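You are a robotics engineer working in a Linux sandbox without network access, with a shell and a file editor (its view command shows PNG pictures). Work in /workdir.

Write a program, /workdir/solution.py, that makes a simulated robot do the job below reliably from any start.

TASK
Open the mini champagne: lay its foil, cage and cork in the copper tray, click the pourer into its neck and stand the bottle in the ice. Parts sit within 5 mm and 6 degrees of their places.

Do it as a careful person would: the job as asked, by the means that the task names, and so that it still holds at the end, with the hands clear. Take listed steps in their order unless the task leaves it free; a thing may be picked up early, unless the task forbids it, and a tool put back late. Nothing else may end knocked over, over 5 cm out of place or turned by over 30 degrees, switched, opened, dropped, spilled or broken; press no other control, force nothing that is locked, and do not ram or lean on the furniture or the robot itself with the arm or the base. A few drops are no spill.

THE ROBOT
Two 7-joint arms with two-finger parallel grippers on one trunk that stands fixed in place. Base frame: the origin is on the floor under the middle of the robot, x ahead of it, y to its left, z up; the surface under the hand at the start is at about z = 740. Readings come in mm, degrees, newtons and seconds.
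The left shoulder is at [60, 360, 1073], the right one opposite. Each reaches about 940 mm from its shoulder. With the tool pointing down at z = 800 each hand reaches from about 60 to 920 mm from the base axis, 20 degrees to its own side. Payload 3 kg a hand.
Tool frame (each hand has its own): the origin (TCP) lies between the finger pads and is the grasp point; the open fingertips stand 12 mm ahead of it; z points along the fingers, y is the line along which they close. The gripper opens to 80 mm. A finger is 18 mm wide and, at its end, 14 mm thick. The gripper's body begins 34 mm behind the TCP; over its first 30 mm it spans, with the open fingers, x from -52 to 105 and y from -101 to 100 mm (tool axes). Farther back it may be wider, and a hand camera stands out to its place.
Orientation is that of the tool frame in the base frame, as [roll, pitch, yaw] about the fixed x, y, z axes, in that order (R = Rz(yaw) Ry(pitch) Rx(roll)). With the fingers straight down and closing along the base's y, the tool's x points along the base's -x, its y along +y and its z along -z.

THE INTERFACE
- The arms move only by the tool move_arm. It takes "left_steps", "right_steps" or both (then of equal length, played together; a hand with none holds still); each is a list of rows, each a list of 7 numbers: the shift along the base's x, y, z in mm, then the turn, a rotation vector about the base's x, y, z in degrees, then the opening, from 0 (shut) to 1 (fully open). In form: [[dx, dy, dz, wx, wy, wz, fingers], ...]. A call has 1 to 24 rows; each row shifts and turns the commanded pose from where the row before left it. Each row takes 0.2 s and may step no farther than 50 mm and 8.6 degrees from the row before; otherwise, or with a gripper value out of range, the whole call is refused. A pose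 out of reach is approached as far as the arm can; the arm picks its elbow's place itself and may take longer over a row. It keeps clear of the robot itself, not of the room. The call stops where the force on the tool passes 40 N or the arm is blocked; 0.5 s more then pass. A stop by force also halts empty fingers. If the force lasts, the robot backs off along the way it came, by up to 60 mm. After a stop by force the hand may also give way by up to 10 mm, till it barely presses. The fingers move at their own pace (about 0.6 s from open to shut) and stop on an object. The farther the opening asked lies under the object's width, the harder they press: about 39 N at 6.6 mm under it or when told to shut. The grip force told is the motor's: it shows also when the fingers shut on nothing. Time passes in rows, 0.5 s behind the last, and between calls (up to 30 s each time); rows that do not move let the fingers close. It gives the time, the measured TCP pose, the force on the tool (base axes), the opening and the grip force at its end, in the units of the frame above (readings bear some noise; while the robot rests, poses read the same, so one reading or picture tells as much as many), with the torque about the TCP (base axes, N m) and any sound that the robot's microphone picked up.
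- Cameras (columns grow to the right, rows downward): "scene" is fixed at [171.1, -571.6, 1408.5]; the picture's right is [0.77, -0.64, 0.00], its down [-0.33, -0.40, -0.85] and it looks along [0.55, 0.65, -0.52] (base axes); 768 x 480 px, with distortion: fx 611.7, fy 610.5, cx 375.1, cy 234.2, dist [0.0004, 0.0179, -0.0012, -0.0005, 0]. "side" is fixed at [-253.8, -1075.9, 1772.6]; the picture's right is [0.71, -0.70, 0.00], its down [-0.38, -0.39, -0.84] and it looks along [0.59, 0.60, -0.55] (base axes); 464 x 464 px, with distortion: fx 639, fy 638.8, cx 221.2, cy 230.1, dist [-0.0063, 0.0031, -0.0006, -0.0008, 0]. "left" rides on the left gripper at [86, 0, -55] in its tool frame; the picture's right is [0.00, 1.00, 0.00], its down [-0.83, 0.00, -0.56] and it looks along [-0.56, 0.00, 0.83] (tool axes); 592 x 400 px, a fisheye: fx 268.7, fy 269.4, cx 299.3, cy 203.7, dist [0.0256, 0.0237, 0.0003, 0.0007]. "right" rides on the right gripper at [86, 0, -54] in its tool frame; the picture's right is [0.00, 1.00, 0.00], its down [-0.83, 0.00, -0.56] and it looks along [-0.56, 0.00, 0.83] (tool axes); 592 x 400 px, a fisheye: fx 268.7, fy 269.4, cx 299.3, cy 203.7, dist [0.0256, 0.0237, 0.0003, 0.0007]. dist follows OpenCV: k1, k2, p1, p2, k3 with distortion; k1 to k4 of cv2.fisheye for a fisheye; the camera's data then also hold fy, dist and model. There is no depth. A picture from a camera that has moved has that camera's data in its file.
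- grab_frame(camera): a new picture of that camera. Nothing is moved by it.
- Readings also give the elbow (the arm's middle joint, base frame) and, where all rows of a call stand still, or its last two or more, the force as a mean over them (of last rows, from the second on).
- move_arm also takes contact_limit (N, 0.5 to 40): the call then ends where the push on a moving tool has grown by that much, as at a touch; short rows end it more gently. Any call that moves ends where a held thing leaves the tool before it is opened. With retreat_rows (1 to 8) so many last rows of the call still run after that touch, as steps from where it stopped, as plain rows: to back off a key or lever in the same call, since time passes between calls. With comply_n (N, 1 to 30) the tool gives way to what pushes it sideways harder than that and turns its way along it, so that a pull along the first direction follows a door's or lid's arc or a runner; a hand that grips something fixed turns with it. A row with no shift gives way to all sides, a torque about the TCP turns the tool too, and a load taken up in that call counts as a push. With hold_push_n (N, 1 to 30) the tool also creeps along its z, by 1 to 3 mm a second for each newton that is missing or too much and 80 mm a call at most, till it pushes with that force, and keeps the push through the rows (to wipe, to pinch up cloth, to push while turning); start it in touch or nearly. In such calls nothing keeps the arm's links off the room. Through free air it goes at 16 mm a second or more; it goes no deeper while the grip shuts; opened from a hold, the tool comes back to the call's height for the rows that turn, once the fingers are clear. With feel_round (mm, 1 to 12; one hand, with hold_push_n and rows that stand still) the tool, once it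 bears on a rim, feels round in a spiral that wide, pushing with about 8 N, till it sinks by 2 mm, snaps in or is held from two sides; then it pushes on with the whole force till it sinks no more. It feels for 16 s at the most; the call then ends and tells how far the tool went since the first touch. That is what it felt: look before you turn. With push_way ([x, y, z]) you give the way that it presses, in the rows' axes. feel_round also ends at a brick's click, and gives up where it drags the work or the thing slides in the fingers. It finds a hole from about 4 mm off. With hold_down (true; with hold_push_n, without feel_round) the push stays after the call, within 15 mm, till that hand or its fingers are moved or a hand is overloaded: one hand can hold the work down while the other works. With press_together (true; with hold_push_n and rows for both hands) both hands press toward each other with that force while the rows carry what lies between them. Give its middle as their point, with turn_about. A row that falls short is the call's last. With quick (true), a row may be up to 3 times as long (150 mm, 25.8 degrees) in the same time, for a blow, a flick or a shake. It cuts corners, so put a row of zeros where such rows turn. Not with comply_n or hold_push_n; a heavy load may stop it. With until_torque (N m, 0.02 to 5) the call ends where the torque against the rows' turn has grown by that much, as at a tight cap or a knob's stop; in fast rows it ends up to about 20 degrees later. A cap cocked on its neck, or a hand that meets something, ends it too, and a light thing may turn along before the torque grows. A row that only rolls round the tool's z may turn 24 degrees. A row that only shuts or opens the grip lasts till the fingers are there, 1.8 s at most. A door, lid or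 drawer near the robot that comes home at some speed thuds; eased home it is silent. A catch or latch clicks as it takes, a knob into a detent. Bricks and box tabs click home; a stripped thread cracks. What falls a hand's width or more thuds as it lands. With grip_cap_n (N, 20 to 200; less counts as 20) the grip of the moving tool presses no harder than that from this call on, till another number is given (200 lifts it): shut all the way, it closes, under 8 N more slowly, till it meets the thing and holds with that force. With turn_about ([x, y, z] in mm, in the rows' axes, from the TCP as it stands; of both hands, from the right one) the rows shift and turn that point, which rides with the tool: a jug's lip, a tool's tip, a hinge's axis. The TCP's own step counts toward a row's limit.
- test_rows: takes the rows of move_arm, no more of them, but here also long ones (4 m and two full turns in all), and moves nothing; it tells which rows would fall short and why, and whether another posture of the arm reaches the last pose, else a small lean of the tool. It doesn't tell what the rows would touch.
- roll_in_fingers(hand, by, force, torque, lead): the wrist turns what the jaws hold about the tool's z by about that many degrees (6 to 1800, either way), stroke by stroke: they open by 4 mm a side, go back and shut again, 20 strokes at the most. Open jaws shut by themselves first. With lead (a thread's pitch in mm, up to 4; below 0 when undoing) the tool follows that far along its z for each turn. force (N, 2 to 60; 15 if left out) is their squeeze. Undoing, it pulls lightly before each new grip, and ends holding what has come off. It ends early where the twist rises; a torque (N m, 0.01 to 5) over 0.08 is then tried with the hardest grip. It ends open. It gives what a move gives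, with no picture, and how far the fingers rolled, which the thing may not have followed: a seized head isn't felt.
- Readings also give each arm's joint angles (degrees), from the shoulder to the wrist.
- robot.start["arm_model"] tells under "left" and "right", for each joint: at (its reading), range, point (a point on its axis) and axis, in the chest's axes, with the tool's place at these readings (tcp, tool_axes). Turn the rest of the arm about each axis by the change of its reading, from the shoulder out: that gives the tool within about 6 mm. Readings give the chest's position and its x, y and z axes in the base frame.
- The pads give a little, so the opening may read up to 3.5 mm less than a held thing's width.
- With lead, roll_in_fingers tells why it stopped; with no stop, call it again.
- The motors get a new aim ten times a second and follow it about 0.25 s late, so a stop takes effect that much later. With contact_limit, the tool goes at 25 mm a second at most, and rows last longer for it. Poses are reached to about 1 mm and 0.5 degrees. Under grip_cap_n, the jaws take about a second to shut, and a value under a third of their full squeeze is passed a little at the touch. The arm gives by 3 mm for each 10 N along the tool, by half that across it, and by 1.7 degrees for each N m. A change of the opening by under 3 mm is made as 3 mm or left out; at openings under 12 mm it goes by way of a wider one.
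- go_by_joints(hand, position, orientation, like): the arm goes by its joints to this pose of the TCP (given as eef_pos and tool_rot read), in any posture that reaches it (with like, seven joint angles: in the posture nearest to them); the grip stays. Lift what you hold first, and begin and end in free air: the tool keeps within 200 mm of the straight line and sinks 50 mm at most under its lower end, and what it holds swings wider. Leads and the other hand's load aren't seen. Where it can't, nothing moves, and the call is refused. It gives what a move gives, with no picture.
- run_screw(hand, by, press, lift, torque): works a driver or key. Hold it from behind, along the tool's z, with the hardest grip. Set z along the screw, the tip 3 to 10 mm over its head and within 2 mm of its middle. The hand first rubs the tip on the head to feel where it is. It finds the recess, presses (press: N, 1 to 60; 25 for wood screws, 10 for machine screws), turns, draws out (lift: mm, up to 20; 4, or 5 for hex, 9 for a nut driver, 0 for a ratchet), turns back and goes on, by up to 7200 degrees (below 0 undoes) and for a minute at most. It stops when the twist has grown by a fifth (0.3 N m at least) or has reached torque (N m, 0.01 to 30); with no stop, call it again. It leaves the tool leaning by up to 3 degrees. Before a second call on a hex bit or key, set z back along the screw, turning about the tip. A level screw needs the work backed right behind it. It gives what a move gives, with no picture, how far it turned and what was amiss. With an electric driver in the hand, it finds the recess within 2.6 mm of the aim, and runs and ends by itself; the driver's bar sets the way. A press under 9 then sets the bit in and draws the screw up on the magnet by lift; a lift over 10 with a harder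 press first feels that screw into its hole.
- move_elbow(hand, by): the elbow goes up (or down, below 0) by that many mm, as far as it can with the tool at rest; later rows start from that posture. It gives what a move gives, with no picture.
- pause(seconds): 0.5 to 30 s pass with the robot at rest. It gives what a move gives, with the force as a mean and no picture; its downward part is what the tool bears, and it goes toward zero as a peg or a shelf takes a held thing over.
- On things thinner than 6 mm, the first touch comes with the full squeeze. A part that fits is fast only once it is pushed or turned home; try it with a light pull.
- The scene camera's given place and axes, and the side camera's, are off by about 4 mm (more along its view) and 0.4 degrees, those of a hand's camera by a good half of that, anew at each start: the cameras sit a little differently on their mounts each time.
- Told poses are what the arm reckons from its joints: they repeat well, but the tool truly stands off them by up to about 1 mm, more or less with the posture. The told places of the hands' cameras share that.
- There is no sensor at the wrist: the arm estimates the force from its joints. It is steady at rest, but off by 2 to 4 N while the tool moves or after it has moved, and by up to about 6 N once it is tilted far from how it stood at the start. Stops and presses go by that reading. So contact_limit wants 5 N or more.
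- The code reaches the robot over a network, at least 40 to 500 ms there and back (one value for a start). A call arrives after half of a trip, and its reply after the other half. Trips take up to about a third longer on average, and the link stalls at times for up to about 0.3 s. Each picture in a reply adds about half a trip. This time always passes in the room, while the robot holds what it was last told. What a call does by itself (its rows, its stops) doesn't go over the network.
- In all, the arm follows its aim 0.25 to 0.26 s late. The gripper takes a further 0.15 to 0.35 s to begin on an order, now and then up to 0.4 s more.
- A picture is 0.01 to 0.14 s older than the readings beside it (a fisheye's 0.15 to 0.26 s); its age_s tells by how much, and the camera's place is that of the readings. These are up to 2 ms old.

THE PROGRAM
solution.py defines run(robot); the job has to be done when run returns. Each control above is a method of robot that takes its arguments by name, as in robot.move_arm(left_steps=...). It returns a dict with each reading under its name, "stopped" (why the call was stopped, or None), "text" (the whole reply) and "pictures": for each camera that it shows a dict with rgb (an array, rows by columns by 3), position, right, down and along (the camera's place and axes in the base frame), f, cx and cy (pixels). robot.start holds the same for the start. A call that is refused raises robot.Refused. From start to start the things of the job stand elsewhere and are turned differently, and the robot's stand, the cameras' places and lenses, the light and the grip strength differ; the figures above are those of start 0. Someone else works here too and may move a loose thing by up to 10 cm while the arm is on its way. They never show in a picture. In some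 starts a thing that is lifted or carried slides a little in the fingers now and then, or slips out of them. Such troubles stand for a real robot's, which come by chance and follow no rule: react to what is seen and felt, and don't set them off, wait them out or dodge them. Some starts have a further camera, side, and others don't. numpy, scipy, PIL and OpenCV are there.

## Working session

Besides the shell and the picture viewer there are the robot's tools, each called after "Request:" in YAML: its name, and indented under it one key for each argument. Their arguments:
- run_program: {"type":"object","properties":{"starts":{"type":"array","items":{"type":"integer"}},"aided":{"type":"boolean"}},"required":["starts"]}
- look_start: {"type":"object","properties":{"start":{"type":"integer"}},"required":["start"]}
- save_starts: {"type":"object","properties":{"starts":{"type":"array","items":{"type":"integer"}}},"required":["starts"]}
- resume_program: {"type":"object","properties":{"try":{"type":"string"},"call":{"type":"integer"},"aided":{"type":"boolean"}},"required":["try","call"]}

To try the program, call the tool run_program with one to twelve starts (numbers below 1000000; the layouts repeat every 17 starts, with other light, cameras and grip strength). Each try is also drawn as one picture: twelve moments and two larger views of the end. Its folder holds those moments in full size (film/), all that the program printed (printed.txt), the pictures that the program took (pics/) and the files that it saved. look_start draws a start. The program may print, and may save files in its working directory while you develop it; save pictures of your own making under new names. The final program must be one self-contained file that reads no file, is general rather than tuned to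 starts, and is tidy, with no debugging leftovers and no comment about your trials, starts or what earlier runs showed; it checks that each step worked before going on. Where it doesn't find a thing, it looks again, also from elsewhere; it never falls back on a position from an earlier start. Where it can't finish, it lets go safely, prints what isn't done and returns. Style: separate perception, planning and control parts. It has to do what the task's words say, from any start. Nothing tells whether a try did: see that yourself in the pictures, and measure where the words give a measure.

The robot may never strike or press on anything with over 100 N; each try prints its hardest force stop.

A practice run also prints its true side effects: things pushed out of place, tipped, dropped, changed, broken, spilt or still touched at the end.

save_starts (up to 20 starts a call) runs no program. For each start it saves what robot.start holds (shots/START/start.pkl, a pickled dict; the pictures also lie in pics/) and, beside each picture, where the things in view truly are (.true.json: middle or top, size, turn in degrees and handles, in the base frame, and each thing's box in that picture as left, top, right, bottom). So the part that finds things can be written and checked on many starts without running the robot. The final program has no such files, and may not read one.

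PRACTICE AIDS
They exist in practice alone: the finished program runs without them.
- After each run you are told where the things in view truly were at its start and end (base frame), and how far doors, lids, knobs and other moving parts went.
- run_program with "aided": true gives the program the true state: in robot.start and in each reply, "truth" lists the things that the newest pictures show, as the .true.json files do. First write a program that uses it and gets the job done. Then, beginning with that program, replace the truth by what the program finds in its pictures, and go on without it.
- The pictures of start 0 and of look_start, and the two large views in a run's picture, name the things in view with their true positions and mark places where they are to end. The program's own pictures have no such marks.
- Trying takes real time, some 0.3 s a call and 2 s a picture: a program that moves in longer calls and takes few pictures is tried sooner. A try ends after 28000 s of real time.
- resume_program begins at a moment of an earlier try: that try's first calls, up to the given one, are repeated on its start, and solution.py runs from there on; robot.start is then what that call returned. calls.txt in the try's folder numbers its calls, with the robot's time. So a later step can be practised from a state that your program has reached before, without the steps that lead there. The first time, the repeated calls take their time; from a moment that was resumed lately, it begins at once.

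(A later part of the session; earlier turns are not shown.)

```bash
cd /workdir; ls; wc -l src/*; cat build.sh; ls runs | tail -5; grep -n "TRAY_SHIFT" src/*
```

```text
build.sh
dev
lg.sh
mont.py
pics
runs
shots
solution.py
src
start0
tools_list.py
view
   126 src/a_base.py
   190 src/b_kit.py
   709 src/c_see.py
   745 src/d_plan.py
   219 src/e_control.py
   463 src/f_job.py
  2452 total
#!/bin/bash
# build.sh [dev]: concatenates src/*.py (and the dev tail) into solution.py
cd /workdir; cat src/*.py > solution.py; [ "$1" = dev ] && cat dev/tail.py >> solution.py; [ -n "$2" ] && cat "$2" >> solution.py
python -c "import ast;ast.parse(open('solution.py').read())" && wc -l solution.py
064_start181
064_start182
064_start183
064_start184
064_start185
src/d_plan.py:11:TRAY_SHIFT, TRAY_TURN = 42.0, 23.0      # by which the tray may be slid; it then still counts as in its place
src/d_plan.py:660:        places = (Pose(tray.at + share * TRAY_SHIFT * towards(nearer + aside), about(UP, spin) @ tray.axes)
```

```bash
cd /workdir; cat src/f_job.py
```

```text
# ======================================================================================
# The job
# ======================================================================================

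MOST_MOVES = 10     # for one thing, with all regrips and second tries
WELL_PLACED, STILL_PLACED, IN_THE_WELL = 3.2, 3.9, 12.0     # the well in the ice centres the bottle by itself
SURVEY_POINTS = np.array([(x, y, TABLE) for x, y in ((650, 0), (400, -50), (650, -300), (650, 220),
                                                     (850, -100), (400, -330), (400, 200))])
ASLANT = unit(RING + 1.7 * UP)
SIDESTEPS = 130 * towards(np.arange(0.0, 360.0, 45.0))
PARKED = Pose((540, -390, 1080), hand_frame(35, 0))


def persevere(step, tries=3):
    """Runs a step, again after a setback."""
    for _ in range(tries - 1):
        try:
            return step()
        except Setback as setback:
            print(f'Trying again, since {setback}.')
    return step()


class Job:
    """The left hand holds the bottle; the right hand fetches and places everything."""

    def __init__(self, robot):
        self.rig, self.scene = Rig(robot), Scene()
        self.left, self.right = Hand(self.rig, 'left'), Hand(self.rig, 'right')
        self.slips = Counter()

    def steps(self):
        return [('find the bottle, the pourer and the tray', self.survey),
                ('bring the tray within reach', self.draw_tray_near),
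                ('take hold of the bottle', self.hold_bottle),
                ('lay the foil in the tray', lambda: self.lay(FOIL)),
                ('lay the cage in the tray', lambda: self.lay(CAGE)),
                ('lay the cork in the tray', lambda: self.lay(CORK)),
                ('click the pourer into the neck', self.fit_pourer),
                ('put right what has been moved in the tray', self.review_parts),
                ('stand the bottle in the ice', self.chill_bottle),
                ('see that the pourer still holds', self.secure_pourer),
                ('see that the parts are in place', self.check_tray),
                ('move the hands clear', self.park)]

    # Getting about

    def other(self, hand):
        return self.right if hand is self.left else self.left

    def planner(self, hand, *without):
        return Planner(hand.arm, self.scene.solids(*without) + self.other(hand).solids(), self.scene.frames())

    def spots(self, hand, thing):
        return staging_spots(self.scene, thing, hand.tool.at if hand.load else self.scene.pose(thing).at,
                             hand.arm.shoulder, self.planner(hand, thing).solids)

    def travel(self, hand, posture):
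        try:
            for leg in self.planner(hand).journey(hand.joints, posture, hand.opening):
                if isinstance(leg, list):
                    hand.move(leg)
                else:
                    hand.swing(leg)
        except (NoWay, Setback) as trouble:
            hand.arm.shunned.append(posture)
            with suppress(Setback):
                self.withdraw(hand)
            raise Setback(trouble) from trouble

    def park(self):
        self.travel(self.right, self.right.arm.solve(PARKED[None])[0][0])

    def withdraw(self, hand):
        hand.move(self.planner(hand).retreat(hand.joints, hand.opening))

    # Looking

    def look(self, hand):
        return hand.look().behind(self.other(hand).solids() + (hand.load.solids(hand.tool) if hand.load else []))

    def spot(self, thing, view):
        """Whether the view shows the thing at its known place or, if it is large enough to tell, anywhere else."""
        if thing in self.scene.poses and self.scene.confirm(thing, view):
            return True
        return thing not in SMALL and self.scene.find(thing, [view])

    def search(self, thing, focus=None, fronts=UP[None]):
        """Looks for a thing from place after place, first round where it was. Returns the view that shows it."""
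        outlooks, views = [(point, 450, UP[None]) for point in SURVEY_POINTS], []
        if thing in self.scene.poses:
            focus = self.scene.poses[thing].at + 30 * UP if focus is None else focus
            outlooks[:0] = [(focus, 230, ASLANT) if thing in SMALL else (focus, 300, fronts)] * 3
        for target, distance, fronts in outlooks:
            try:
                used = [view.eye for view in views]
                self.travel(self.right, self.planner(self.right).lookout(target, distance, used, fronts))
            except (NoWay, Setback):
                continue
            views.append(self.look(self.right))
            found = self.scene.find(thing, views[-4:]) if thing in SMALL else self.spot(thing, views[-1])
            if TRAY in self.scene.poses:
                self.scene.map_table(views[-1])
            if found:
                return views[-1]
        raise NoWay(f'the {thing.name} is nowhere to be seen')

    def locate(self, thing, view):
        if not self.spot(thing, view):
            self.search(thing)

    def hunt(self, thing):
        """Looks for a small thing that has fallen. It may lie any way up, which shows best from straight above."""
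        self.search(thing)
        with suppress(NoWay, Setback):
            self.travel(self.right, self.planner(self.right).lookout(self.scene.pose(thing).at, 230, [], UP[None]))
        self.scene.find(thing, self.scene.sightings[thing] + [self.look(self.right)])

    def is_placed(self, thing):
        """Whether a thing that was just seen is in its place. In doubt, it is looked at from other sides."""
        sure, limit = (IN_THE_WELL, IN_THE_WELL) if thing is BOTTLE else (WELL_PLACED, STILL_PLACED)
        if self.scene.misplacement(thing) < sure:
            return True
        self.search(thing)
        return self.scene.misplacement(thing) < limit

    def read_label(self):
        """Looks squarely at an edge of the bottle's label, which tells how the bottle and its cage are turned."""
        for _ in range(3):
            if not self.scene.label_is_clear():
                self.search(BOTTLE, fronts=towards(self.scene.pose(BOTTLE).yaw + np.array(LABEL_EDGES)))

    def survey(self):
        for hand in (self.left, self.right):
            hand.calibrate()
        views = [self.look(self.left), self.look(self.right)]
        self.park()
        views.append(self.look(self.right))
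        for thing in (TRAY, LEAFLET, STAND, BOTTLE):
            if not self.scene.find(thing, views):
                self.search(thing)
        for view in views:
            self.scene.map_table(view)

    # Picking and placing

    def approach(self, hand, thing, plan):
        """Brings the hand before a thing, and returns the transfer that `plan` makes for where it is seen then."""
        for _ in range(4):
            transfer, expected = plan(), self.scene.pose(thing)
            if transfer is None:
                raise NoWay(f'there is no way to take the {thing.name}')
            hand.open(transfer.load.grip.opening)
            self.travel(hand, transfer.posture)
            self.locate(self.scene.whole(thing), self.look(hand))
            pick = self.scene.pose(thing) @ transfer.load.held.inverse()
            waiting = backed(pick, transfer.load.grip.standoff)
            if self.scene.pose(thing).near(expected, 5, 8) and hand.tool.near(waiting, 25, 12):
                return replace(transfer, pick=pick)
        raise Setback(f'the {thing.name} is not where it was seen before')

    def pick_up(self, hand, thing, transfer):
        load, grip = replace(transfer.load, base=self.scene.bases.get(thing)), transfer.load.grip
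        waiting = backed(transfer.pick, grip.standoff)
        hand.settle(waiting)
        if hand.feel_to(transfer.pick):
            hand.move_to(waiting, 12)
            raise Setback(f'the fingers met something on their way to the {thing.name}')
        width = grip.width(load.shape, load.height)
        if load.base or not grip.light:
            hand.set_fingers(0, grip_cap_n=grip.squeezes[min(self.slips[thing], len(grip.squeezes) - 1)])
        else:
            hand.grip_lightly(width)
        gripped = hand.width
        there = hand.holding and fits_between(width, gripped)
        if there and not self.pull_off(hand, load, width):
            self.slips[thing] += 1
            hand.leave(grip)
            raise Setback(f'the {thing.name} did not come along with the fingers')
        hand.load = load
        self.scene.take(thing)
        if not there:
            hand.set_fingers(grip.opening)
            raise Setback(f'the {thing.name} is not between the fingers')
        if thing is BOTTLE and hand.width < gripped - 0.9 and self.slips[thing] < 3:
            self.slips[thing] += 1
            hand.set_down(transfer.pick)
            self.let_go(hand, thing)
            raise Setback('the bottle slid down in the fingers')
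        if thing is FOIL and load.base and self.rig.sounds.count('pop') > 1 and self.cage_is_gone(hand):
            hand.feel_to(transfer.pick.shifted(3 * UP), 3)
            hand.leave(grip)
            self.scene.seat(FOIL, BOTTLE)
            raise Setback('the cage came along inside the foil')

    def cage_is_gone(self, hand):
        """Looks past the lifted foil at the top of the bottle."""
        start = hand.tool
        aside = -40 * unit(start.axes @ CAMERA.at * (1, 1, 0))
        for path in self.planner(hand).sidesteps(hand.joints, start, hand.load, [aside]):
            hand.move(path)
        view = self.look(hand)
        hand.move_to(start)
        return cork_is_bare(self.scene.pose(CORK), view)

    def pull_off(self, hand, load, width):
        """Lifts a thing off its seat. One that would be crushed is let go once it is loose, and retaken lightly."""
        pick = hand.tool
        if load.base and load.grip.light:
            if not hand.loosen():
                return False
            hand.set_fingers(load.grip.opening)
            hand.move_to(pick, 5)
            hand.grip_lightly(width)
        return hand.lift(pick.shifted(load.grip.lift * UP))

    def watch(self, hand, thing):
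        """Looks at a thing past the load: from where the hand is, or else from a little aside."""
        start, view = hand.tool, self.look(hand)
        steps = sorted(SIDESTEPS, key=lambda step: -self.scene.share_shown(thing, view, step))
        missed = False
        for path in chain([[]], islice(self.planner(hand).sidesteps(hand.joints, start, hand.load, steps), 3)):
            if path:
                hand.move(path)
                view = self.look(hand)
                hand.move_to(start)
            if self.scene.in_sight(thing, view):
                if self.spot(thing, view):
                    return
                missed = True
        if missed:
            raise Setback(f'the {thing.name} is not to be seen')

    def check_load(self, hand):
        """Feels how the load sits in the fingers. A cage may also have rolled in them, which its wires show."""
        if not hand.holding:
            raise Setback(f'the {hand.load.shape.name} has slipped out of the fingers')
        hand.load = load = hand.load.slid(hand.width)
        if load.shape is CAGE:
            twist = held_cage_twist(hand.tool @ load.held, hand.look())
            hand.load = replace(load, held=load.held @ Pose(axes=about(UP, twist)))

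    def carry(self, hand, goal):
        """Brings the load to above its goal, and returns the tool's pose for letting it go."""
        for _ in range(4):
            place, path = self.planner(hand).delivery(hand.joints, hand.tool, hand.load, goal)
            hand.move(path)
            if goal.anchor:
                self.watch(hand, goal.anchor)
            self.check_load(hand)
            release = self.scene.frames().get(goal.anchor, Pose()) @ place @ hand.load.held.inverse()
            if hand.tool.near(release.shifted(goal.rise * UP), 6, 3.5):
                hand.settle(release.shifted(goal.rise * UP))
                return release
        raise Setback(f'the {hand.load.shape.name} does not come to rest above its place')

    def carry_towards(self, hand, thing, aim, goal):
        """Carries the load to its aim or else to the table. Returns which it was, and the pose for letting it go."""
        with suppress(NoWay):
            return aim, self.carry(hand, aim)
        load, spots = hand.load, self.spots(hand, thing)
        for stop in stopovers(self.planner(hand), load.shape, hand.tool @ load.held, load.grip, goal, spots):
            with suppress(NoWay):
                return stop, self.carry(hand, stop)
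        stop = rest_goal(load.shape, spots)
        return stop, self.carry(hand, stop)

    def let_go(self, hand, thing):
        load = hand.load
        self.scene.put(thing, self.scene.settled(load.shape, hand.tool @ load.held))
        hand.leave(load.grip)

    def put_down(self, hand, thing, release):
        hand.set_down(release)
        if thing is CAGE:       # it may roll as it touches down or is let go
            hand.set_fingers(hand.load.grip.opening)
            pose = self.scene.settled(CAGE, hand.tool @ hand.load.held)
            twist = standing_cage_twist(pose, hand.look())
            hand.load = replace(hand.load, held=hand.tool.inverse() @ pose @ Pose(axes=about(UP, twist)))
        self.let_go(hand, thing)
        self.locate(thing, self.look(hand))

    def recover(self, hand, thing):
        """After a setback: lifts a load that is still held clear, or looks for one that is lost."""
        if hand.holding:
            hand.feel_to(hand.tool.shifted(15 * UP))
        elif hand.load:
            base = hand.load.base
            self.let_go(hand, thing)
            try:
                if thing in SMALL:
                    self.hunt(thing)
                else:
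                    self.locate(thing, self.look(hand))
            except NoWay:
                if not base:
                    raise
                self.scene.seat(thing, base)    # it may have fallen back; the next grip will tell

    def handle(self, hand, thing, goals, plan, finish):
        """Takes a thing to its goal, with regrips and second tries, until `finish` reports that it is in place."""
        hops = 0
        for _ in range(MOST_MOVES):
            try:
                if not hand.load:
                    goal = goals(hops)
                    transfer = self.approach(hand, thing, lambda: plan(goal))
                    aim = transfer.goal
                    self.pick_up(hand, thing, transfer)
                aim, release = self.carry_towards(hand, thing, aim, goal)
                hops += 1
                if aim is not goal:
                    self.put_down(hand, thing, release)
                elif finish(release):
                    return
            except Setback as setback:
                print(f'Trying again, since {setback}.')
                self.recover(hand, thing)
        raise NoWay(f'the {thing.name} does not get to its place')

    def fetch(self, thing, goals, finish):
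        def plan(goal):
            if self.left.holding and BOTTLE in (self.scene.whole(thing), goal.anchor):
                self.steady_bottle()
            if thing in (CAGE, BOTTLE) and self.scene.whole(thing) is BOTTLE:
                self.read_label()
            return plan_transfer(self.planner(self.right, thing), self.scene.shape(thing), self.scene.pose(thing),
                                 GRIPS[thing], goal, self.spots(self.right, thing))

        self.handle(self.right, thing, goals, plan, finish)

    def steady_bottle(self):
        """Feels whether the held bottle still stands: a pull on its top may have drawn it up through the fingers."""
        hand, start = self.left, self.left.tool
        if hand.lower(start.shifted(-15 * UP)) < 11.5:
            hand.set_fingers(hand.width + 6)
            self.scene.put(BOTTLE, self.scene.pose(BOTTLE))
        hand.move_to(start, 5)
        if not hand.holding:
            hand.set_fingers(0)

    def slide_tray(self, transfer, place):
        """Slides the tray over the table by its bucket."""
        hand, held = self.right, transfer.load.held
        hand.settle(backed(transfer.pick, 40))
        if not hand.feel_to(transfer.pick):
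            hand.set_fingers(0, grip_cap_n=WALL_GRIP.squeezes[0])
        if hand.holding:
            hand.follow(sweep(hand.tool, place @ held.inverse(), shift=4, angle=2))
            self.scene.put(TRAY, self.scene.settled(TRAY, hand.tool @ held))
        hand.leave(WALL_GRIP)
        self.locate(TRAY, self.look(hand))

    # The steps

    def draw_tray_near(self):
        hand, scene = self.right, self.scene
        place = tray_in_reach(scene, hand.arm)
        for _ in range(4):
            expected = scene.pose(TRAY)
            if place is None or expected.near(place, 4, 3):
                break
            transfer = self.approach(hand, TRAY, lambda: self.planner(hand, TRAY).tow(scene.pose(TRAY), place))
            if scene.pose(TRAY).near(expected, 12, 6):
                self.slide_tray(transfer, place)
            else:
                place = tray_in_reach(scene, hand.arm)
        self.park()

    def hold_bottle(self):
        hand = self.left

        def plan(goal):
            shape, pose = self.scene.shape(BOTTLE), self.scene.pose(BOTTLE)
            return self.planner(hand, BOTTLE).transfer(shape, pose, BODY_GRIP, goal)

        def finish(release):
            if hand.set_down(release) > 3 or hand.load.height > BODY_GRIP.spots[0][0] + 5:      # it has slid down
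                self.let_go(hand, BOTTLE)
                return False
            for opening in (hand.width + 6, 0):     # lets it settle flat on the table
                hand.set_fingers(opening)
            self.check_load(hand)
            self.scene.put(BOTTLE, self.scene.settled(BOTTLE, hand.tool @ hand.load.held))
            return True

        self.handle(hand, BOTTLE, lambda _: work_goal(self.scene, self.right.arm.shoulder), plan, finish)

    def lay(self, thing):
        def finish(release):
            self.put_down(self.right, thing, release)
            return self.is_placed(thing)

        try:
            self.fetch(thing, lambda hops: tray_goal(thing, keep_yaw=thing in (CAGE, BOTTLE) and hops < 4), finish)
        except NoWay:
            if thing is BOTTLE or thing not in self.scene.poses:    # a part that lies astray does not hold up the rest
                raise

    def fit_pourer(self):
        def finish(release):
            short = self.right.lower(release.shifted(2 * UP))
            if short > most_slide(POURER) or (short > 12 and not self.right.feel_round()):
                raise Setback('the pourer did not find the neck')
            if not self.right.press_home():
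                raise Setback('the pourer did not click')
            self.let_go(self.right, POURER)
            self.scene.seat(POURER, BOTTLE)
            return True

        self.fetch(POURER, lambda _: NECK_GOAL, finish)

    def secure_pourer(self):
        if self.rig.sounds.rfind('pop') > self.rig.sounds.rfind('snap'):
            self.fit_pourer()

    def review_parts(self):
        """Puts right the parts that are not in their places, and returns those that still are not."""
        for tries_left in (2, 1, 0):
            view = self.search(TRAY, (self.scene.pose(TRAY) @ IN_TRAY[FOIL]).at)
            for part in PARTS:
                self.locate(part, view)
            astray = [part for part in PARTS if not self.is_placed(part)]
            if not (astray and tries_left):
                return astray
            for part in astray:
                self.lay(part)

    def check_tray(self):
        if astray := self.review_parts():
            raise NoWay(f'these are not in their places: {", ".join(part.name for part in astray)}')

    def chill_bottle(self):
        if self.left.load:
            self.let_go(self.left, BOTTLE)
            self.withdraw(self.left)
        self.lay(BOTTLE)

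    def give_up(self):
        """Stands whatever is held on the table, and moves the hands clear."""
        for hand in (self.right, self.left):
            with suppress(NoWay, Setback):
                if hand.holding and hand is self.right:
                    hand.set_down(self.carry(hand, rest_goal(hand.load.shape, self.spots(hand, hand.load.shape))))
            with suppress(NoWay, Setback):
                if hand.holding:
                    hand.feel_to(hand.tool.shifted(UP * (TABLE - hand.tool.at[2])), 2)
                    hand.leave(hand.load.grip)
                self.withdraw(hand)


def run(robot):
    job = Job(robot)
    steps = job.steps()
    for index, (_, step) in enumerate(steps):
        try:
            persevere(step)
        except Exception as trouble:    # whatever has gone wrong, the hands let go safely
            job.give_up()
            print(f'Stopped, since {trouble}. Not done: {"; ".join(name for name, _ in steps[index:])}.')
            return
    print('The job is done.')
```

```bash
cd /workdir; sed -n 1,60p src/d_plan.py; sed -n 630,745p src/d_plan.py; cat dev/score.py
```

```text
# ======================================================================================
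# Planning
# ======================================================================================

LEAST_GAP = 2.5         # between the hand and anything that it is not to touch
ROOMY_GAP = 14.0        # more room than this gains nothing
SWING_GAP = 30.0        # while the arm swings by its joints
BERTHS = 113.0, 78.0    # the robot keeps a wrist and a flange this far from the balls that cover the other arm
FAR = 35.0              # distances are not worked out beyond this
ROW_SHIFT, ROW_TURN = 35.0, 7.0
TRAY_SHIFT, TRAY_TURN = 42.0, 23.0      # by which the tray may be slid; it then still counts as in its place
SPINS = Pose(axes=about(UP, HEADINGS))

# No camera watches the room beside the robot, so the arms stay out of it. There is least room on
# the left, where the elbow is therefore carried inside its shoulder.
SIDES = [box((160, 375, 1360), (1500, 1500, 2500)), box((140, 425, 900), (400, 1500, 1360)),
         box((-900, 525, 0), (1500, 1500, 2500)), box((-900, -1500, 0), (1500, -780, 2500))]
ELBOW_SWING = {'left': 0.4, 'right': 0.0}     # sine of its angle off the vertical


class NoWay(Exception):
    """No motion was found that is in reach and clear of everything."""


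class Arm:
    """Kinematics of one arm, for stacks of joint angles."""

    def __init__(self, start, side):
        model = start['arm_model'][side]
        chest = Pose(start['chest position'], np.array(start['chest axes']).T)
        self.side = side
        self.zero = np.array(model['at'])
        self.low, self.high = np.array(model['range']).T
        self.points = chest.place(np.array(model['point']))
        self.axes = unit(np.array(model['axis']) @ chest.axes.T)
        self.tool = chest @ Pose(model['tcp'], Rotation.from_matrix(np.array(model['tool_axes']).T).as_matrix())
        self.shoulder = self.points[0]
        self.column = drum(122, TABLE, self.shoulder[2] + 70).moved(Pose(self.shoulder * (1, 1, 0)))
        self.inward = -np.sign(self.shoulder[1])
        self.cross = np.cross(np.eye(3), self.axes[:, None])
        self.swing = ELBOW_SWING[side]
        self.shunned = []   # postures at which the arm was stopped, or to which it would not go

    def forward(self, joints):
        """The tool's pose, and a point and the axis of each joint."""
        angle = np.radians(joints - self.zero)[..., None, None]
        spins = np.eye(3) + np.sin(angle) * self.cross + (1 - np.cos(angle)) * (self.cross @ self.cross)
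        shifts = self.points - (spins @ self.points[..., None])[..., 0]
        rot, at = np.eye(3), np.zeros(3)
        points, axes = [], []
        for i in range(7):
            at, rot = at + (rot @ shifts[..., i, :, None])[..., 0], rot @ spins[..., i, :, :]
            points.append(at + rot @ self.points[i])
            axes.append(rot @ self.axes[i])
        return Pose(at, rot) @ self.tool, np.stack(points, -2), np.stack(axes, -2)

    def approach(self, joints, goal, rounds, swing=None):
        """Joint angles that put the tool at `goal`, and by how far they miss it."""
        for _ in range(rounds):
            tool, points, axes = self.forward(joints)
def free_spin(places, costs, rise, anchor=None):
    return Goal(places, np.zeros((len(places), len(HEADINGS))) + np.reshape(costs, (-1, 1)), rise, anchor)


def filling_cost(arm, solids, tray):
    """How hard it is for an arm to fill the tray at this pose; under 1 if it has many good ways for each part."""
    planner, total = Planner(arm, solids + [solid.moved(tray) for solid in TRAY.solids], {TRAY: tray}), 0.0
    for part in PARTS:
        held, hold_costs = GRIPS[part].holds(part)
        steep = (IN_TRAY[part] @ held.inverse()).z[:, 2] < -0.6
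        costs = planner.placings(part, held[steep], tray_goal(part, False), GRIPS[part].opening)[1] + hold_costs[steep]
        total += 1 / (0.05 + np.exp(-2 * costs).sum())
        planner.solids += [solid.moved(tray @ IN_TRAY[part]) for solid in part.solids]
    return total


def tray_in_reach(scene, arm):
    """Where the tray is to be slid, a little, so that the arm reaches the parts' places; None if it may stay."""
    tray, solids = scene.pose(TRAY), scene.solids(TRAY, BOTTLE, *PARTS)
    best = filling_cost(arm, solids, tray) - 1, None
    if best[0] < 0:
        return None
    room, rim = scene.room(TRAY).reshape(len(AREA_X), -1), appearance_of(TRAY).track

    def gap(pose):
        cells = np.clip(np.rint((pose.place(rim) - AREA[0])[:, :2] / CELL).astype(int), 0, np.array(room.shape) - 1)
        return room[tuple(cells.T)].min()

    nearer = bearing(arm.shoulder - tray.at)
    for spin in np.linspace(-TRAY_TURN, TRAY_TURN, 5):
        places = (Pose(tray.at + share * TRAY_SHIFT * towards(nearer + aside), about(UP, spin) @ tray.axes)
                  for share in (1, 0.5) for aside in (0, -25, 25, -50, 50))
        for place in islice((place for place in places if gap(place) >= min(gap(tray), 20)), 1):
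            cost = filling_cost(arm, solids, place) + 0.4 * abs(spin) / TRAY_TURN
            best = min(best, (cost, place), key=lambda way: way[0])
    return best[1]


def work_goal(scene, shoulder):
    """Where the bottle may be opened: in easy reach of the arm at `shoulder`, and out of that arm's ways."""
    reach = level_distance(AREA, shoulder)
    costs = shortfall(-reach, -690, 60) + shortfall(reach, 520, 60) + level_distance(AREA, scene.pose(BOTTLE).at) / 400
    for site in [scene.pose(POURER).at] + [(scene.pose(TRAY) @ place).at for place in IN_TRAY.values()]:
        way = (site - shoulder) * (1, 1, 0)
        nearest = shoulder + np.outer(np.clip((AREA - shoulder) @ way / (way @ way), 0, 1), way)
        aside = level_distance(AREA, nearest) * np.sign(np.cross(way, AREA - shoulder)[:, 2])
        costs += shortfall(aside, 180, 60)
    room = scene.room(BOTTLE)
    costs += np.where(room < 45, np.inf, shortfall(room, 70, 30))
    spots = spread_out(costs, 16, 25)
    return free_spin(Pose(AREA[spots]), costs[spots], hover(BOTTLE))


def staging_spots(scene, thing, near, shoulder, others):
    """Free spots of the table at which a thing may be set down to be taken in another way."""
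    reach, room = level_distance(AREA, shoulder), scene.room(thing)
    costs = shortfall(-reach, -640, 60) + shortfall(reach, 500, 60) + level_distance(AREA, near) / 500
    costs += np.where(room < 50, np.inf, shortfall(room, 90, 40)) + shortfall(scene.clutter_distance(), 170, 50)
    costs += shortfall(np.min([solid.distance(AREA + 60 * UP) for solid in others], axis=0), 150, 50)
    in_place = thing is BOTTLE and room[level_distance(AREA, near).argmin()] > 35
    return [near * (1, 1, 0) + TABLE * UP] * int(in_place) + list(AREA[spread_out(costs, 3, 70)])


def rest_goal(shape, spots):
    """Any way of putting a thing down at these spots."""
    ways = [np.eye(3)[None]] + [HEAD_DOWN[None], about(UP, HEADINGS) @ about(EY, 90)] * (shape in SMALL)
    return free_spin(join([shape.resting(spot, axes, TABLE) for spot in spots for axes in ways]), 0, hover(shape))


def tray_goal(thing, keep_yaw):
    costs = np.where(HEADINGS == 0, 0, np.inf if keep_yaw else 0)[None]
    if thing is BOTTLE:
        return Goal(IN_TRAY[thing][None], costs, TRAY.bucket_top - TRAY.well_floor + hover(BOTTLE), TRAY)
    leans = tuple((0, lean) for lean in (-6, 6, -12, 12, -18, 18, -23, 23))
    return Goal(IN_TRAY[thing][None], costs, TRAY.bucket_top + 4, TRAY, leans)


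NECK_GOAL = free_spin(Pose(UP * SEATS[POURER, BOTTLE])[None], 0, 42, BOTTLE)


def lying_at(shape, spot, tilt):
    """A thing on its side on the table, in each of HEADINGS."""
    return shape.resting(spot, about(UP, HEADINGS) @ about(EY, tilt), TABLE)


def stopovers(planner, shape, pose, grip, goal, spots):
    """Goals on the table, standing or lying, from which a thing can be taken anew for its goal."""
    upright = planner.places(goal).axes[0]
    for spot in spots:
        stand = goal
        if shape is not POURER:     # it cannot stand by itself
            standing = shape.resting(spot, upright[None], TABLE)
            stand = Goal(standing, planner.onward(shape, grip, standing, goal), hover(shape))
            if np.isinf(goal.costs).any():
                stand.costs += (wrap(HEADINGS) / 70) ** 2
            if pose.z @ upright[:, 2] < 0.7:
                stand.leans = tuple((lean, 0) for lean in (-8, 8, -16, 16, -23, 23))
            yield stand
        if shape in SMALL:
            costs = planner.onward(shape, grip, lying_at(shape, spot, shape.tilts[0]), stand).min(1)
            yield free_spin(lying_at(shape, spot, 90), costs, hover(shape))


def plan_transfer(planner, shape, pose, grip, goal, spots):
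    """The next move that brings a thing towards its goal: directly, or by way of the table."""
    best = planner.transfer(shape, pose, grip, replace(goal, leans=()))
    if goal.leans and (best is None or best.cost > 1.5):
        best = planner.transfer(shape, pose, grip, goal) or best
    if best:
        return replace(best, goal=goal)
    ways = ((grip, stop) for stop in stopovers(planner, shape, pose, grip, goal, spots))
    if shape in SMALL and abs(pose.z[2]) < 0.7:
        clear = (free_spin(lying_at(shape, spot, shape.tilts[0])[::3], 0, hover(shape)) for spot in spots)
        ways = chain(ways, ((END_GRIPS[shape], stop) for stop in clear))
    return next(filter(None, (planner.transfer(shape, pose, *way) for way in ways)), None)

# score.py < lines "name tx ty tyaw | bx by byaw | foil x y | cage x y yaw | cork x y"
import sys,numpy as np
for l in sys.stdin:
    n,*v=l.replace('|',' ').split()
    if not v: continue
    v=list(map(float,v)); t=np.array(v[:2]); a=np.radians(v[2]); R=np.array([[np.cos(a),-np.sin(a)],[np.sin(a),np.cos(a)]])
    e=lambda p,q:R.T@(np.array(p)-t)-q; w=lambda y:(y-v[2]+180)%360-180
    E=[e(v[3:5],(-55,0)),e(v[6:8],(40,35)),e(v[8:10],(95,25)),e(v[11:13],(65,-35))]
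    print(n,' '.join(f"{k} {np.hypot(*x):.1f} ({x[0]:.1f},{x[1]:.1f})" for k,x in zip(('bottle','foil','cage','cork'),E)),f'yaws {w(v[5]):.0f} {w(v[10]):.0f}')
```

```bash
cd /workdir; ./build.sh; tail -12 solution.py; grep -n -i -E "truth|open\(|pickle|aided|debug" solution.py | head
```

```text
2452 solution.py

def run(robot):
    job = Job(robot)
    steps = job.steps()
    for index, (_, step) in enumerate(steps):
        try:
            persevere(step)
        except Exception as trouble:    # whatever has gone wrong, the hands let go safely
            job.give_up()
            print(f'Stopped, since {trouble}. Not done: {"; ".join(name for name, _ in steps[index:])}.')
            return
    print('The job is done.')
1849:        self.open(FULL_OPENING)
1881:    def open(self, width):
1924:        self.open(grip.opening)
2143:            hand.open(transfer.load.grip.opening)
```

Request:
run_program:
  starts: [186,187,188,189,190,191,192,193]

```text
start 186: the program ran to its end; ended at 513 s after 263 calls; force stops 0; side effects: none; picture: runs/065_start186/film.png
truly, at the start (base frame, mm): chiller tray middle [772.0, -69.0, 788.0], turned 58.0 degrees; mini champagne bottle middle [771.0, 153.0, 835.0], turned 82.0 degrees; gold foil middle [771.0, 153.0, 932.0], turned 82.0 degrees; copper pourer middle [585.0, -40.0, 777.0], turned -90.0 degrees
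truly, at the end (base frame, mm): chiller tray middle [732.0, -82.0, 788.0], turned 81.0 degrees; mini champagne bottle middle [723.0, -135.0, 851.0], turned 78.0 degrees; gold foil middle [704.0, -36.0, 765.0], turned 12.0 degrees; wire cage middle [722.0, 15.0, 761.0], turned 79.0 degrees; small cork middle [778.0, -23.0, 761.0], turned 78.0 degrees; copper pourer middle [723.0, -135.0, 962.0], turned -79.0 degrees
The job is done.

start 187: the program ran to its end; ended at 525 s after 262 calls; force stops 0; side effects: none; picture: runs/065_start187/film.png
truly, at the start (base frame, mm): chiller tray middle [744.0, -154.0, 788.0], turned -72.0 degrees; mini champagne bottle middle [650.0, 150.0, 835.0], turned 150.0 degrees; gold foil middle [650.0, 150.0, 932.0], turned 150.0 degrees; copper pourer middle [585.0, -40.0, 777.0], turned -90.0 degrees
truly, at the end (base frame, mm): chiller tray middle [744.0, -154.0, 788.0], turned -72.0 degrees; mini champagne bottle middle [727.0, -103.0, 851.0], turned -74.0 degrees; gold foil middle [790.0, -181.0, 765.0], turned 118.0 degrees; wire cage middle [799.0, -236.0, 761.0], turned -72.0 degrees; small cork middle [732.0, -227.0, 761.0], turned -1.0 degrees; copper pourer middle [727.0, -103.0, 962.0], turned 64.0 degrees
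The job is done.

start 188: the program ran to its end; ended at 548 s after 259 calls; force stops 0; side effects: none; picture: runs/065_start188/film.png
truly, at the start (base frame, mm): chiller tray middle [824.0, -166.0, 788.0], turned -68.0 degrees; mini champagne bottle middle [768.0, 147.0, 835.0], turned 167.0 degrees; gold foil middle [768.0, 147.0, 932.0], turned 167.0 degrees; copper pourer middle [635.0, -90.0, 777.0], turned -90.0 degrees
truly, at the end (base frame, mm): chiller tray middle [824.0, -166.0, 788.0], turned -68.0 degrees; mini champagne bottle middle [803.0, -115.0, 851.0], turned -68.0 degrees; gold foil middle [872.0, -190.0, 765.0], turned 135.0 degrees; wire cage middle [881.0, -245.0, 761.0], turned -69.0 degrees; small cork middle [815.0, -240.0, 761.0], turned -1.0 degrees; copper pourer middle [803.0, -115.0, 962.0], turned 50.0 degrees
The job is done.

start 189: the program ran to its end; ended at 509 s after 227 calls; force stops 0; side effects: none; picture: runs/065_start189/film.png
truly, at the start (base frame, mm): chiller tray middle [766.0, -83.0, 788.0], turned -51.0 degrees; mini champagne bottle middle [604.0, 144.0, 835.0], turned 37.0 degrees; gold foil middle [604.0, 144.0, 932.0], turned 37.0 degrees; copper pourer middle [585.0, -40.0, 777.0], turned -90.0 degrees
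truly, at the end (base frame, mm): chiller tray middle [766.0, -83.0, 788.0], turned -51.0 degrees; mini champagne bottle middle [585.0, 142.0, 835.0], turned 29.0 degrees; gold foil middle [818.0, -91.0, 765.0], turned 3.0 degrees; wire cage middle [845.0, -140.0, 761.0], turned -51.0 degrees; small cork middle [779.0, -155.0, 761.0], turned 114.0 degrees; copper pourer middle [585.0, 142.0, 946.0], turned -96.0 degrees
Trying again, since the fingers met something on their way to the bottle.
Stopped, since there is no way to take the bottle. Not done: stand the bottle in the ice; see that the pourer still holds; see that the parts are in place; move the hands clear.

start 190: the program ran to its end; ended at 501 s after 252 calls; force stops 0; side effects: none; picture: runs/065_start190/film.png
truly, at the start (base frame, mm): chiller tray middle [751.0, -59.0, 788.0], turned -176.0 degrees; mini champagne bottle middle [621.0, 134.0, 835.0], turned -165.0 degrees; gold foil middle [621.0, 134.0, 932.0], turned -165.0 degrees; copper pourer middle [585.0, -40.0, 777.0], turned -90.0 degrees
truly, at the end (base frame, mm): chiller tray middle [751.0, -59.0, 788.0], turned -176.0 degrees; mini champagne bottle middle [807.0, -53.0, 851.0], turned -174.0 degrees; gold foil middle [715.0, -96.0, 765.0], turned 163.0 degrees; wire cage middle [657.0, -90.0, 761.0], turned -179.0 degrees; small cork middle [684.0, -29.0, 761.0], turned 80.0 degrees; copper pourer middle [807.0, -53.0, 962.0], turned -93.0 degrees
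Trying again, since the bottle slid down in the fingers.
The job is done.

start 191: the program ran to its end; ended at 1501 s after 643 calls; force stops 0; side effects: none; picture: runs/065_start191/film.png
truly, at the start (base frame, mm): chiller tray middle [819.0, -111.0, 788.0], turned -56.0 degrees; mini champagne bottle middle [738.0, 188.0, 835.0], turned 162.0 degrees; gold foil middle [738.0, 188.0, 932.0], turned 162.0 degrees; copper pourer middle [635.0, 10.0, 777.0], turned -90.0 degrees
truly, at the end (base frame, mm): chiller tray middle [778.0, -124.0, 788.0], turned -56.0 degrees; mini champagne bottle middle [746.0, -79.0, 851.0], turned -54.0 degrees; gold foil middle [814.0, -121.0, 790.0], turned 135.0 degrees; wire cage middle [814.0, -117.0, 761.0], turned 143.0 degrees; small cork middle [786.0, -199.0, 761.0], turned -71.0 degrees; copper pourer middle [746.0, -79.0, 962.0], turned 62.0 degrees; flute foot middle [890.0, -505.0, 756.0], turned -90.0 degrees; flute foot middle [849.0, -583.0, 756.0], turned -90.0 degrees; flute foot middle [938.0, -580.0, 756.0], turned -90.0 degrees
Trying again, since the foil is not between the fingers.
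Trying again, since the cage is not between the fingers.
Stopped, since these are not in their places: foil, cage. Not done: see that the parts are in place; move the hands clear.

start 192: the program ran to its end; ended at 533 s after 222 calls; force stops 0; side effects: none; picture: runs/065_start192/film.png
truly, at the start (base frame, mm): chiller tray middle [584.0, -57.0, 788.0], turned -167.0 degrees; mini champagne bottle middle [317.0, -5.0, 835.0], turned 121.0 degrees; gold foil middle [317.0, -5.0, 932.0], turned 121.0 degrees; copper pourer middle [540.0, -215.0, 777.0], turned 0.0 degrees; bottle leaflet middle [560.0, 236.0, 873.0], turned -11.0 degrees
truly, at the end (base frame, mm): chiller tray middle [584.0, -57.0, 788.0], turned -167.0 degrees; mini champagne bottle middle [638.0, -48.0, 851.0], turned -168.0 degrees; gold foil middle [551.0, -100.0, 765.0], turned 102.0 degrees; wire cage middle [497.0, -102.0, 761.0], turned -167.0 degrees; small cork middle [513.0, -37.0, 761.0], turned 177.0 degrees; copper pourer middle [638.0, -48.0, 962.0], turned 82.0 degrees; bottle leaflet middle [560.0, 236.0, 873.0], turned -11.0 degrees
Trying again, since the left arm has no clear way.
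The job is done.

start 193: the program ran to its end; ended at 444 s after 227 calls; force stops 0; side effects: none; picture: runs/065_start193/film.png
truly, at the start (base frame, mm): chiller tray middle [784.0, -140.0, 788.0], turned -111.0 degrees; mini champagne bottle middle [729.0, 165.0, 835.0], turned -103.0 degrees; gold foil middle [729.0, 165.0, 932.0], turned -103.0 degrees; copper pourer middle [635.0, -90.0, 777.0], turned -90.0 degrees
truly, at the end (base frame, mm): chiller tray middle [784.0, -140.0, 788.0], turned -111.0 degrees; mini champagne bottle middle [802.0, -88.0, 851.0], turned -108.0 degrees; gold foil middle [802.0, -189.0, 765.0], turned -146.0 degrees; wire cage middle [774.0, -236.0, 761.0], turned -110.0 degrees; small cork middle [728.0, -190.0, 761.0], turned 24.0 degrees; copper pourer middle [802.0, -88.0, 962.0], turned -78.0 degrees
The job is done.
```

```bash
cd /workdir; ls runs/065_start189 runs/065_start191; ls runs/065_start189/pics | wc -l; tail -30 runs/065_start189/calls.txt | cut -c1-220
```

```text
runs/065_start189:
calls.txt
film
film.png
pics
printed.txt
solution.py

runs/065_start191:
calls.txt
film
film.png
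pics
printed.txt
solution.py
72
198 423.1 s move_arm
199 425.4 s go_by_joints
200 426.7 s move_arm
201 427.9 s pause
202 428.1 s grab_frame
203 431.4 s move_arm
204 437.1 s move_arm
205 439.5 s move_arm
206 440.7 s pause
207 440.9 s grab_frame
208 442.4 s move_arm
209 445.9 s move_arm
210 447.9 s move_arm
211 448.8 s move_arm
212 451.7 s move_arm
213 453.9 s move_arm
214 454.8 s move_arm
215 455.7 s move_arm
216 461.2 s move_arm
217 463.1 s move_arm
218 465.4 s move_arm
219 467.4 s move_arm
220 468.6 s pause
221 468.8 s grab_frame
222 475.3 s move_arm
223 477.2 s move_arm
224 478.4 s pause
225 478.6 s grab_frame
226 507.7 s move_arm
227 509.3 s move_arm
```

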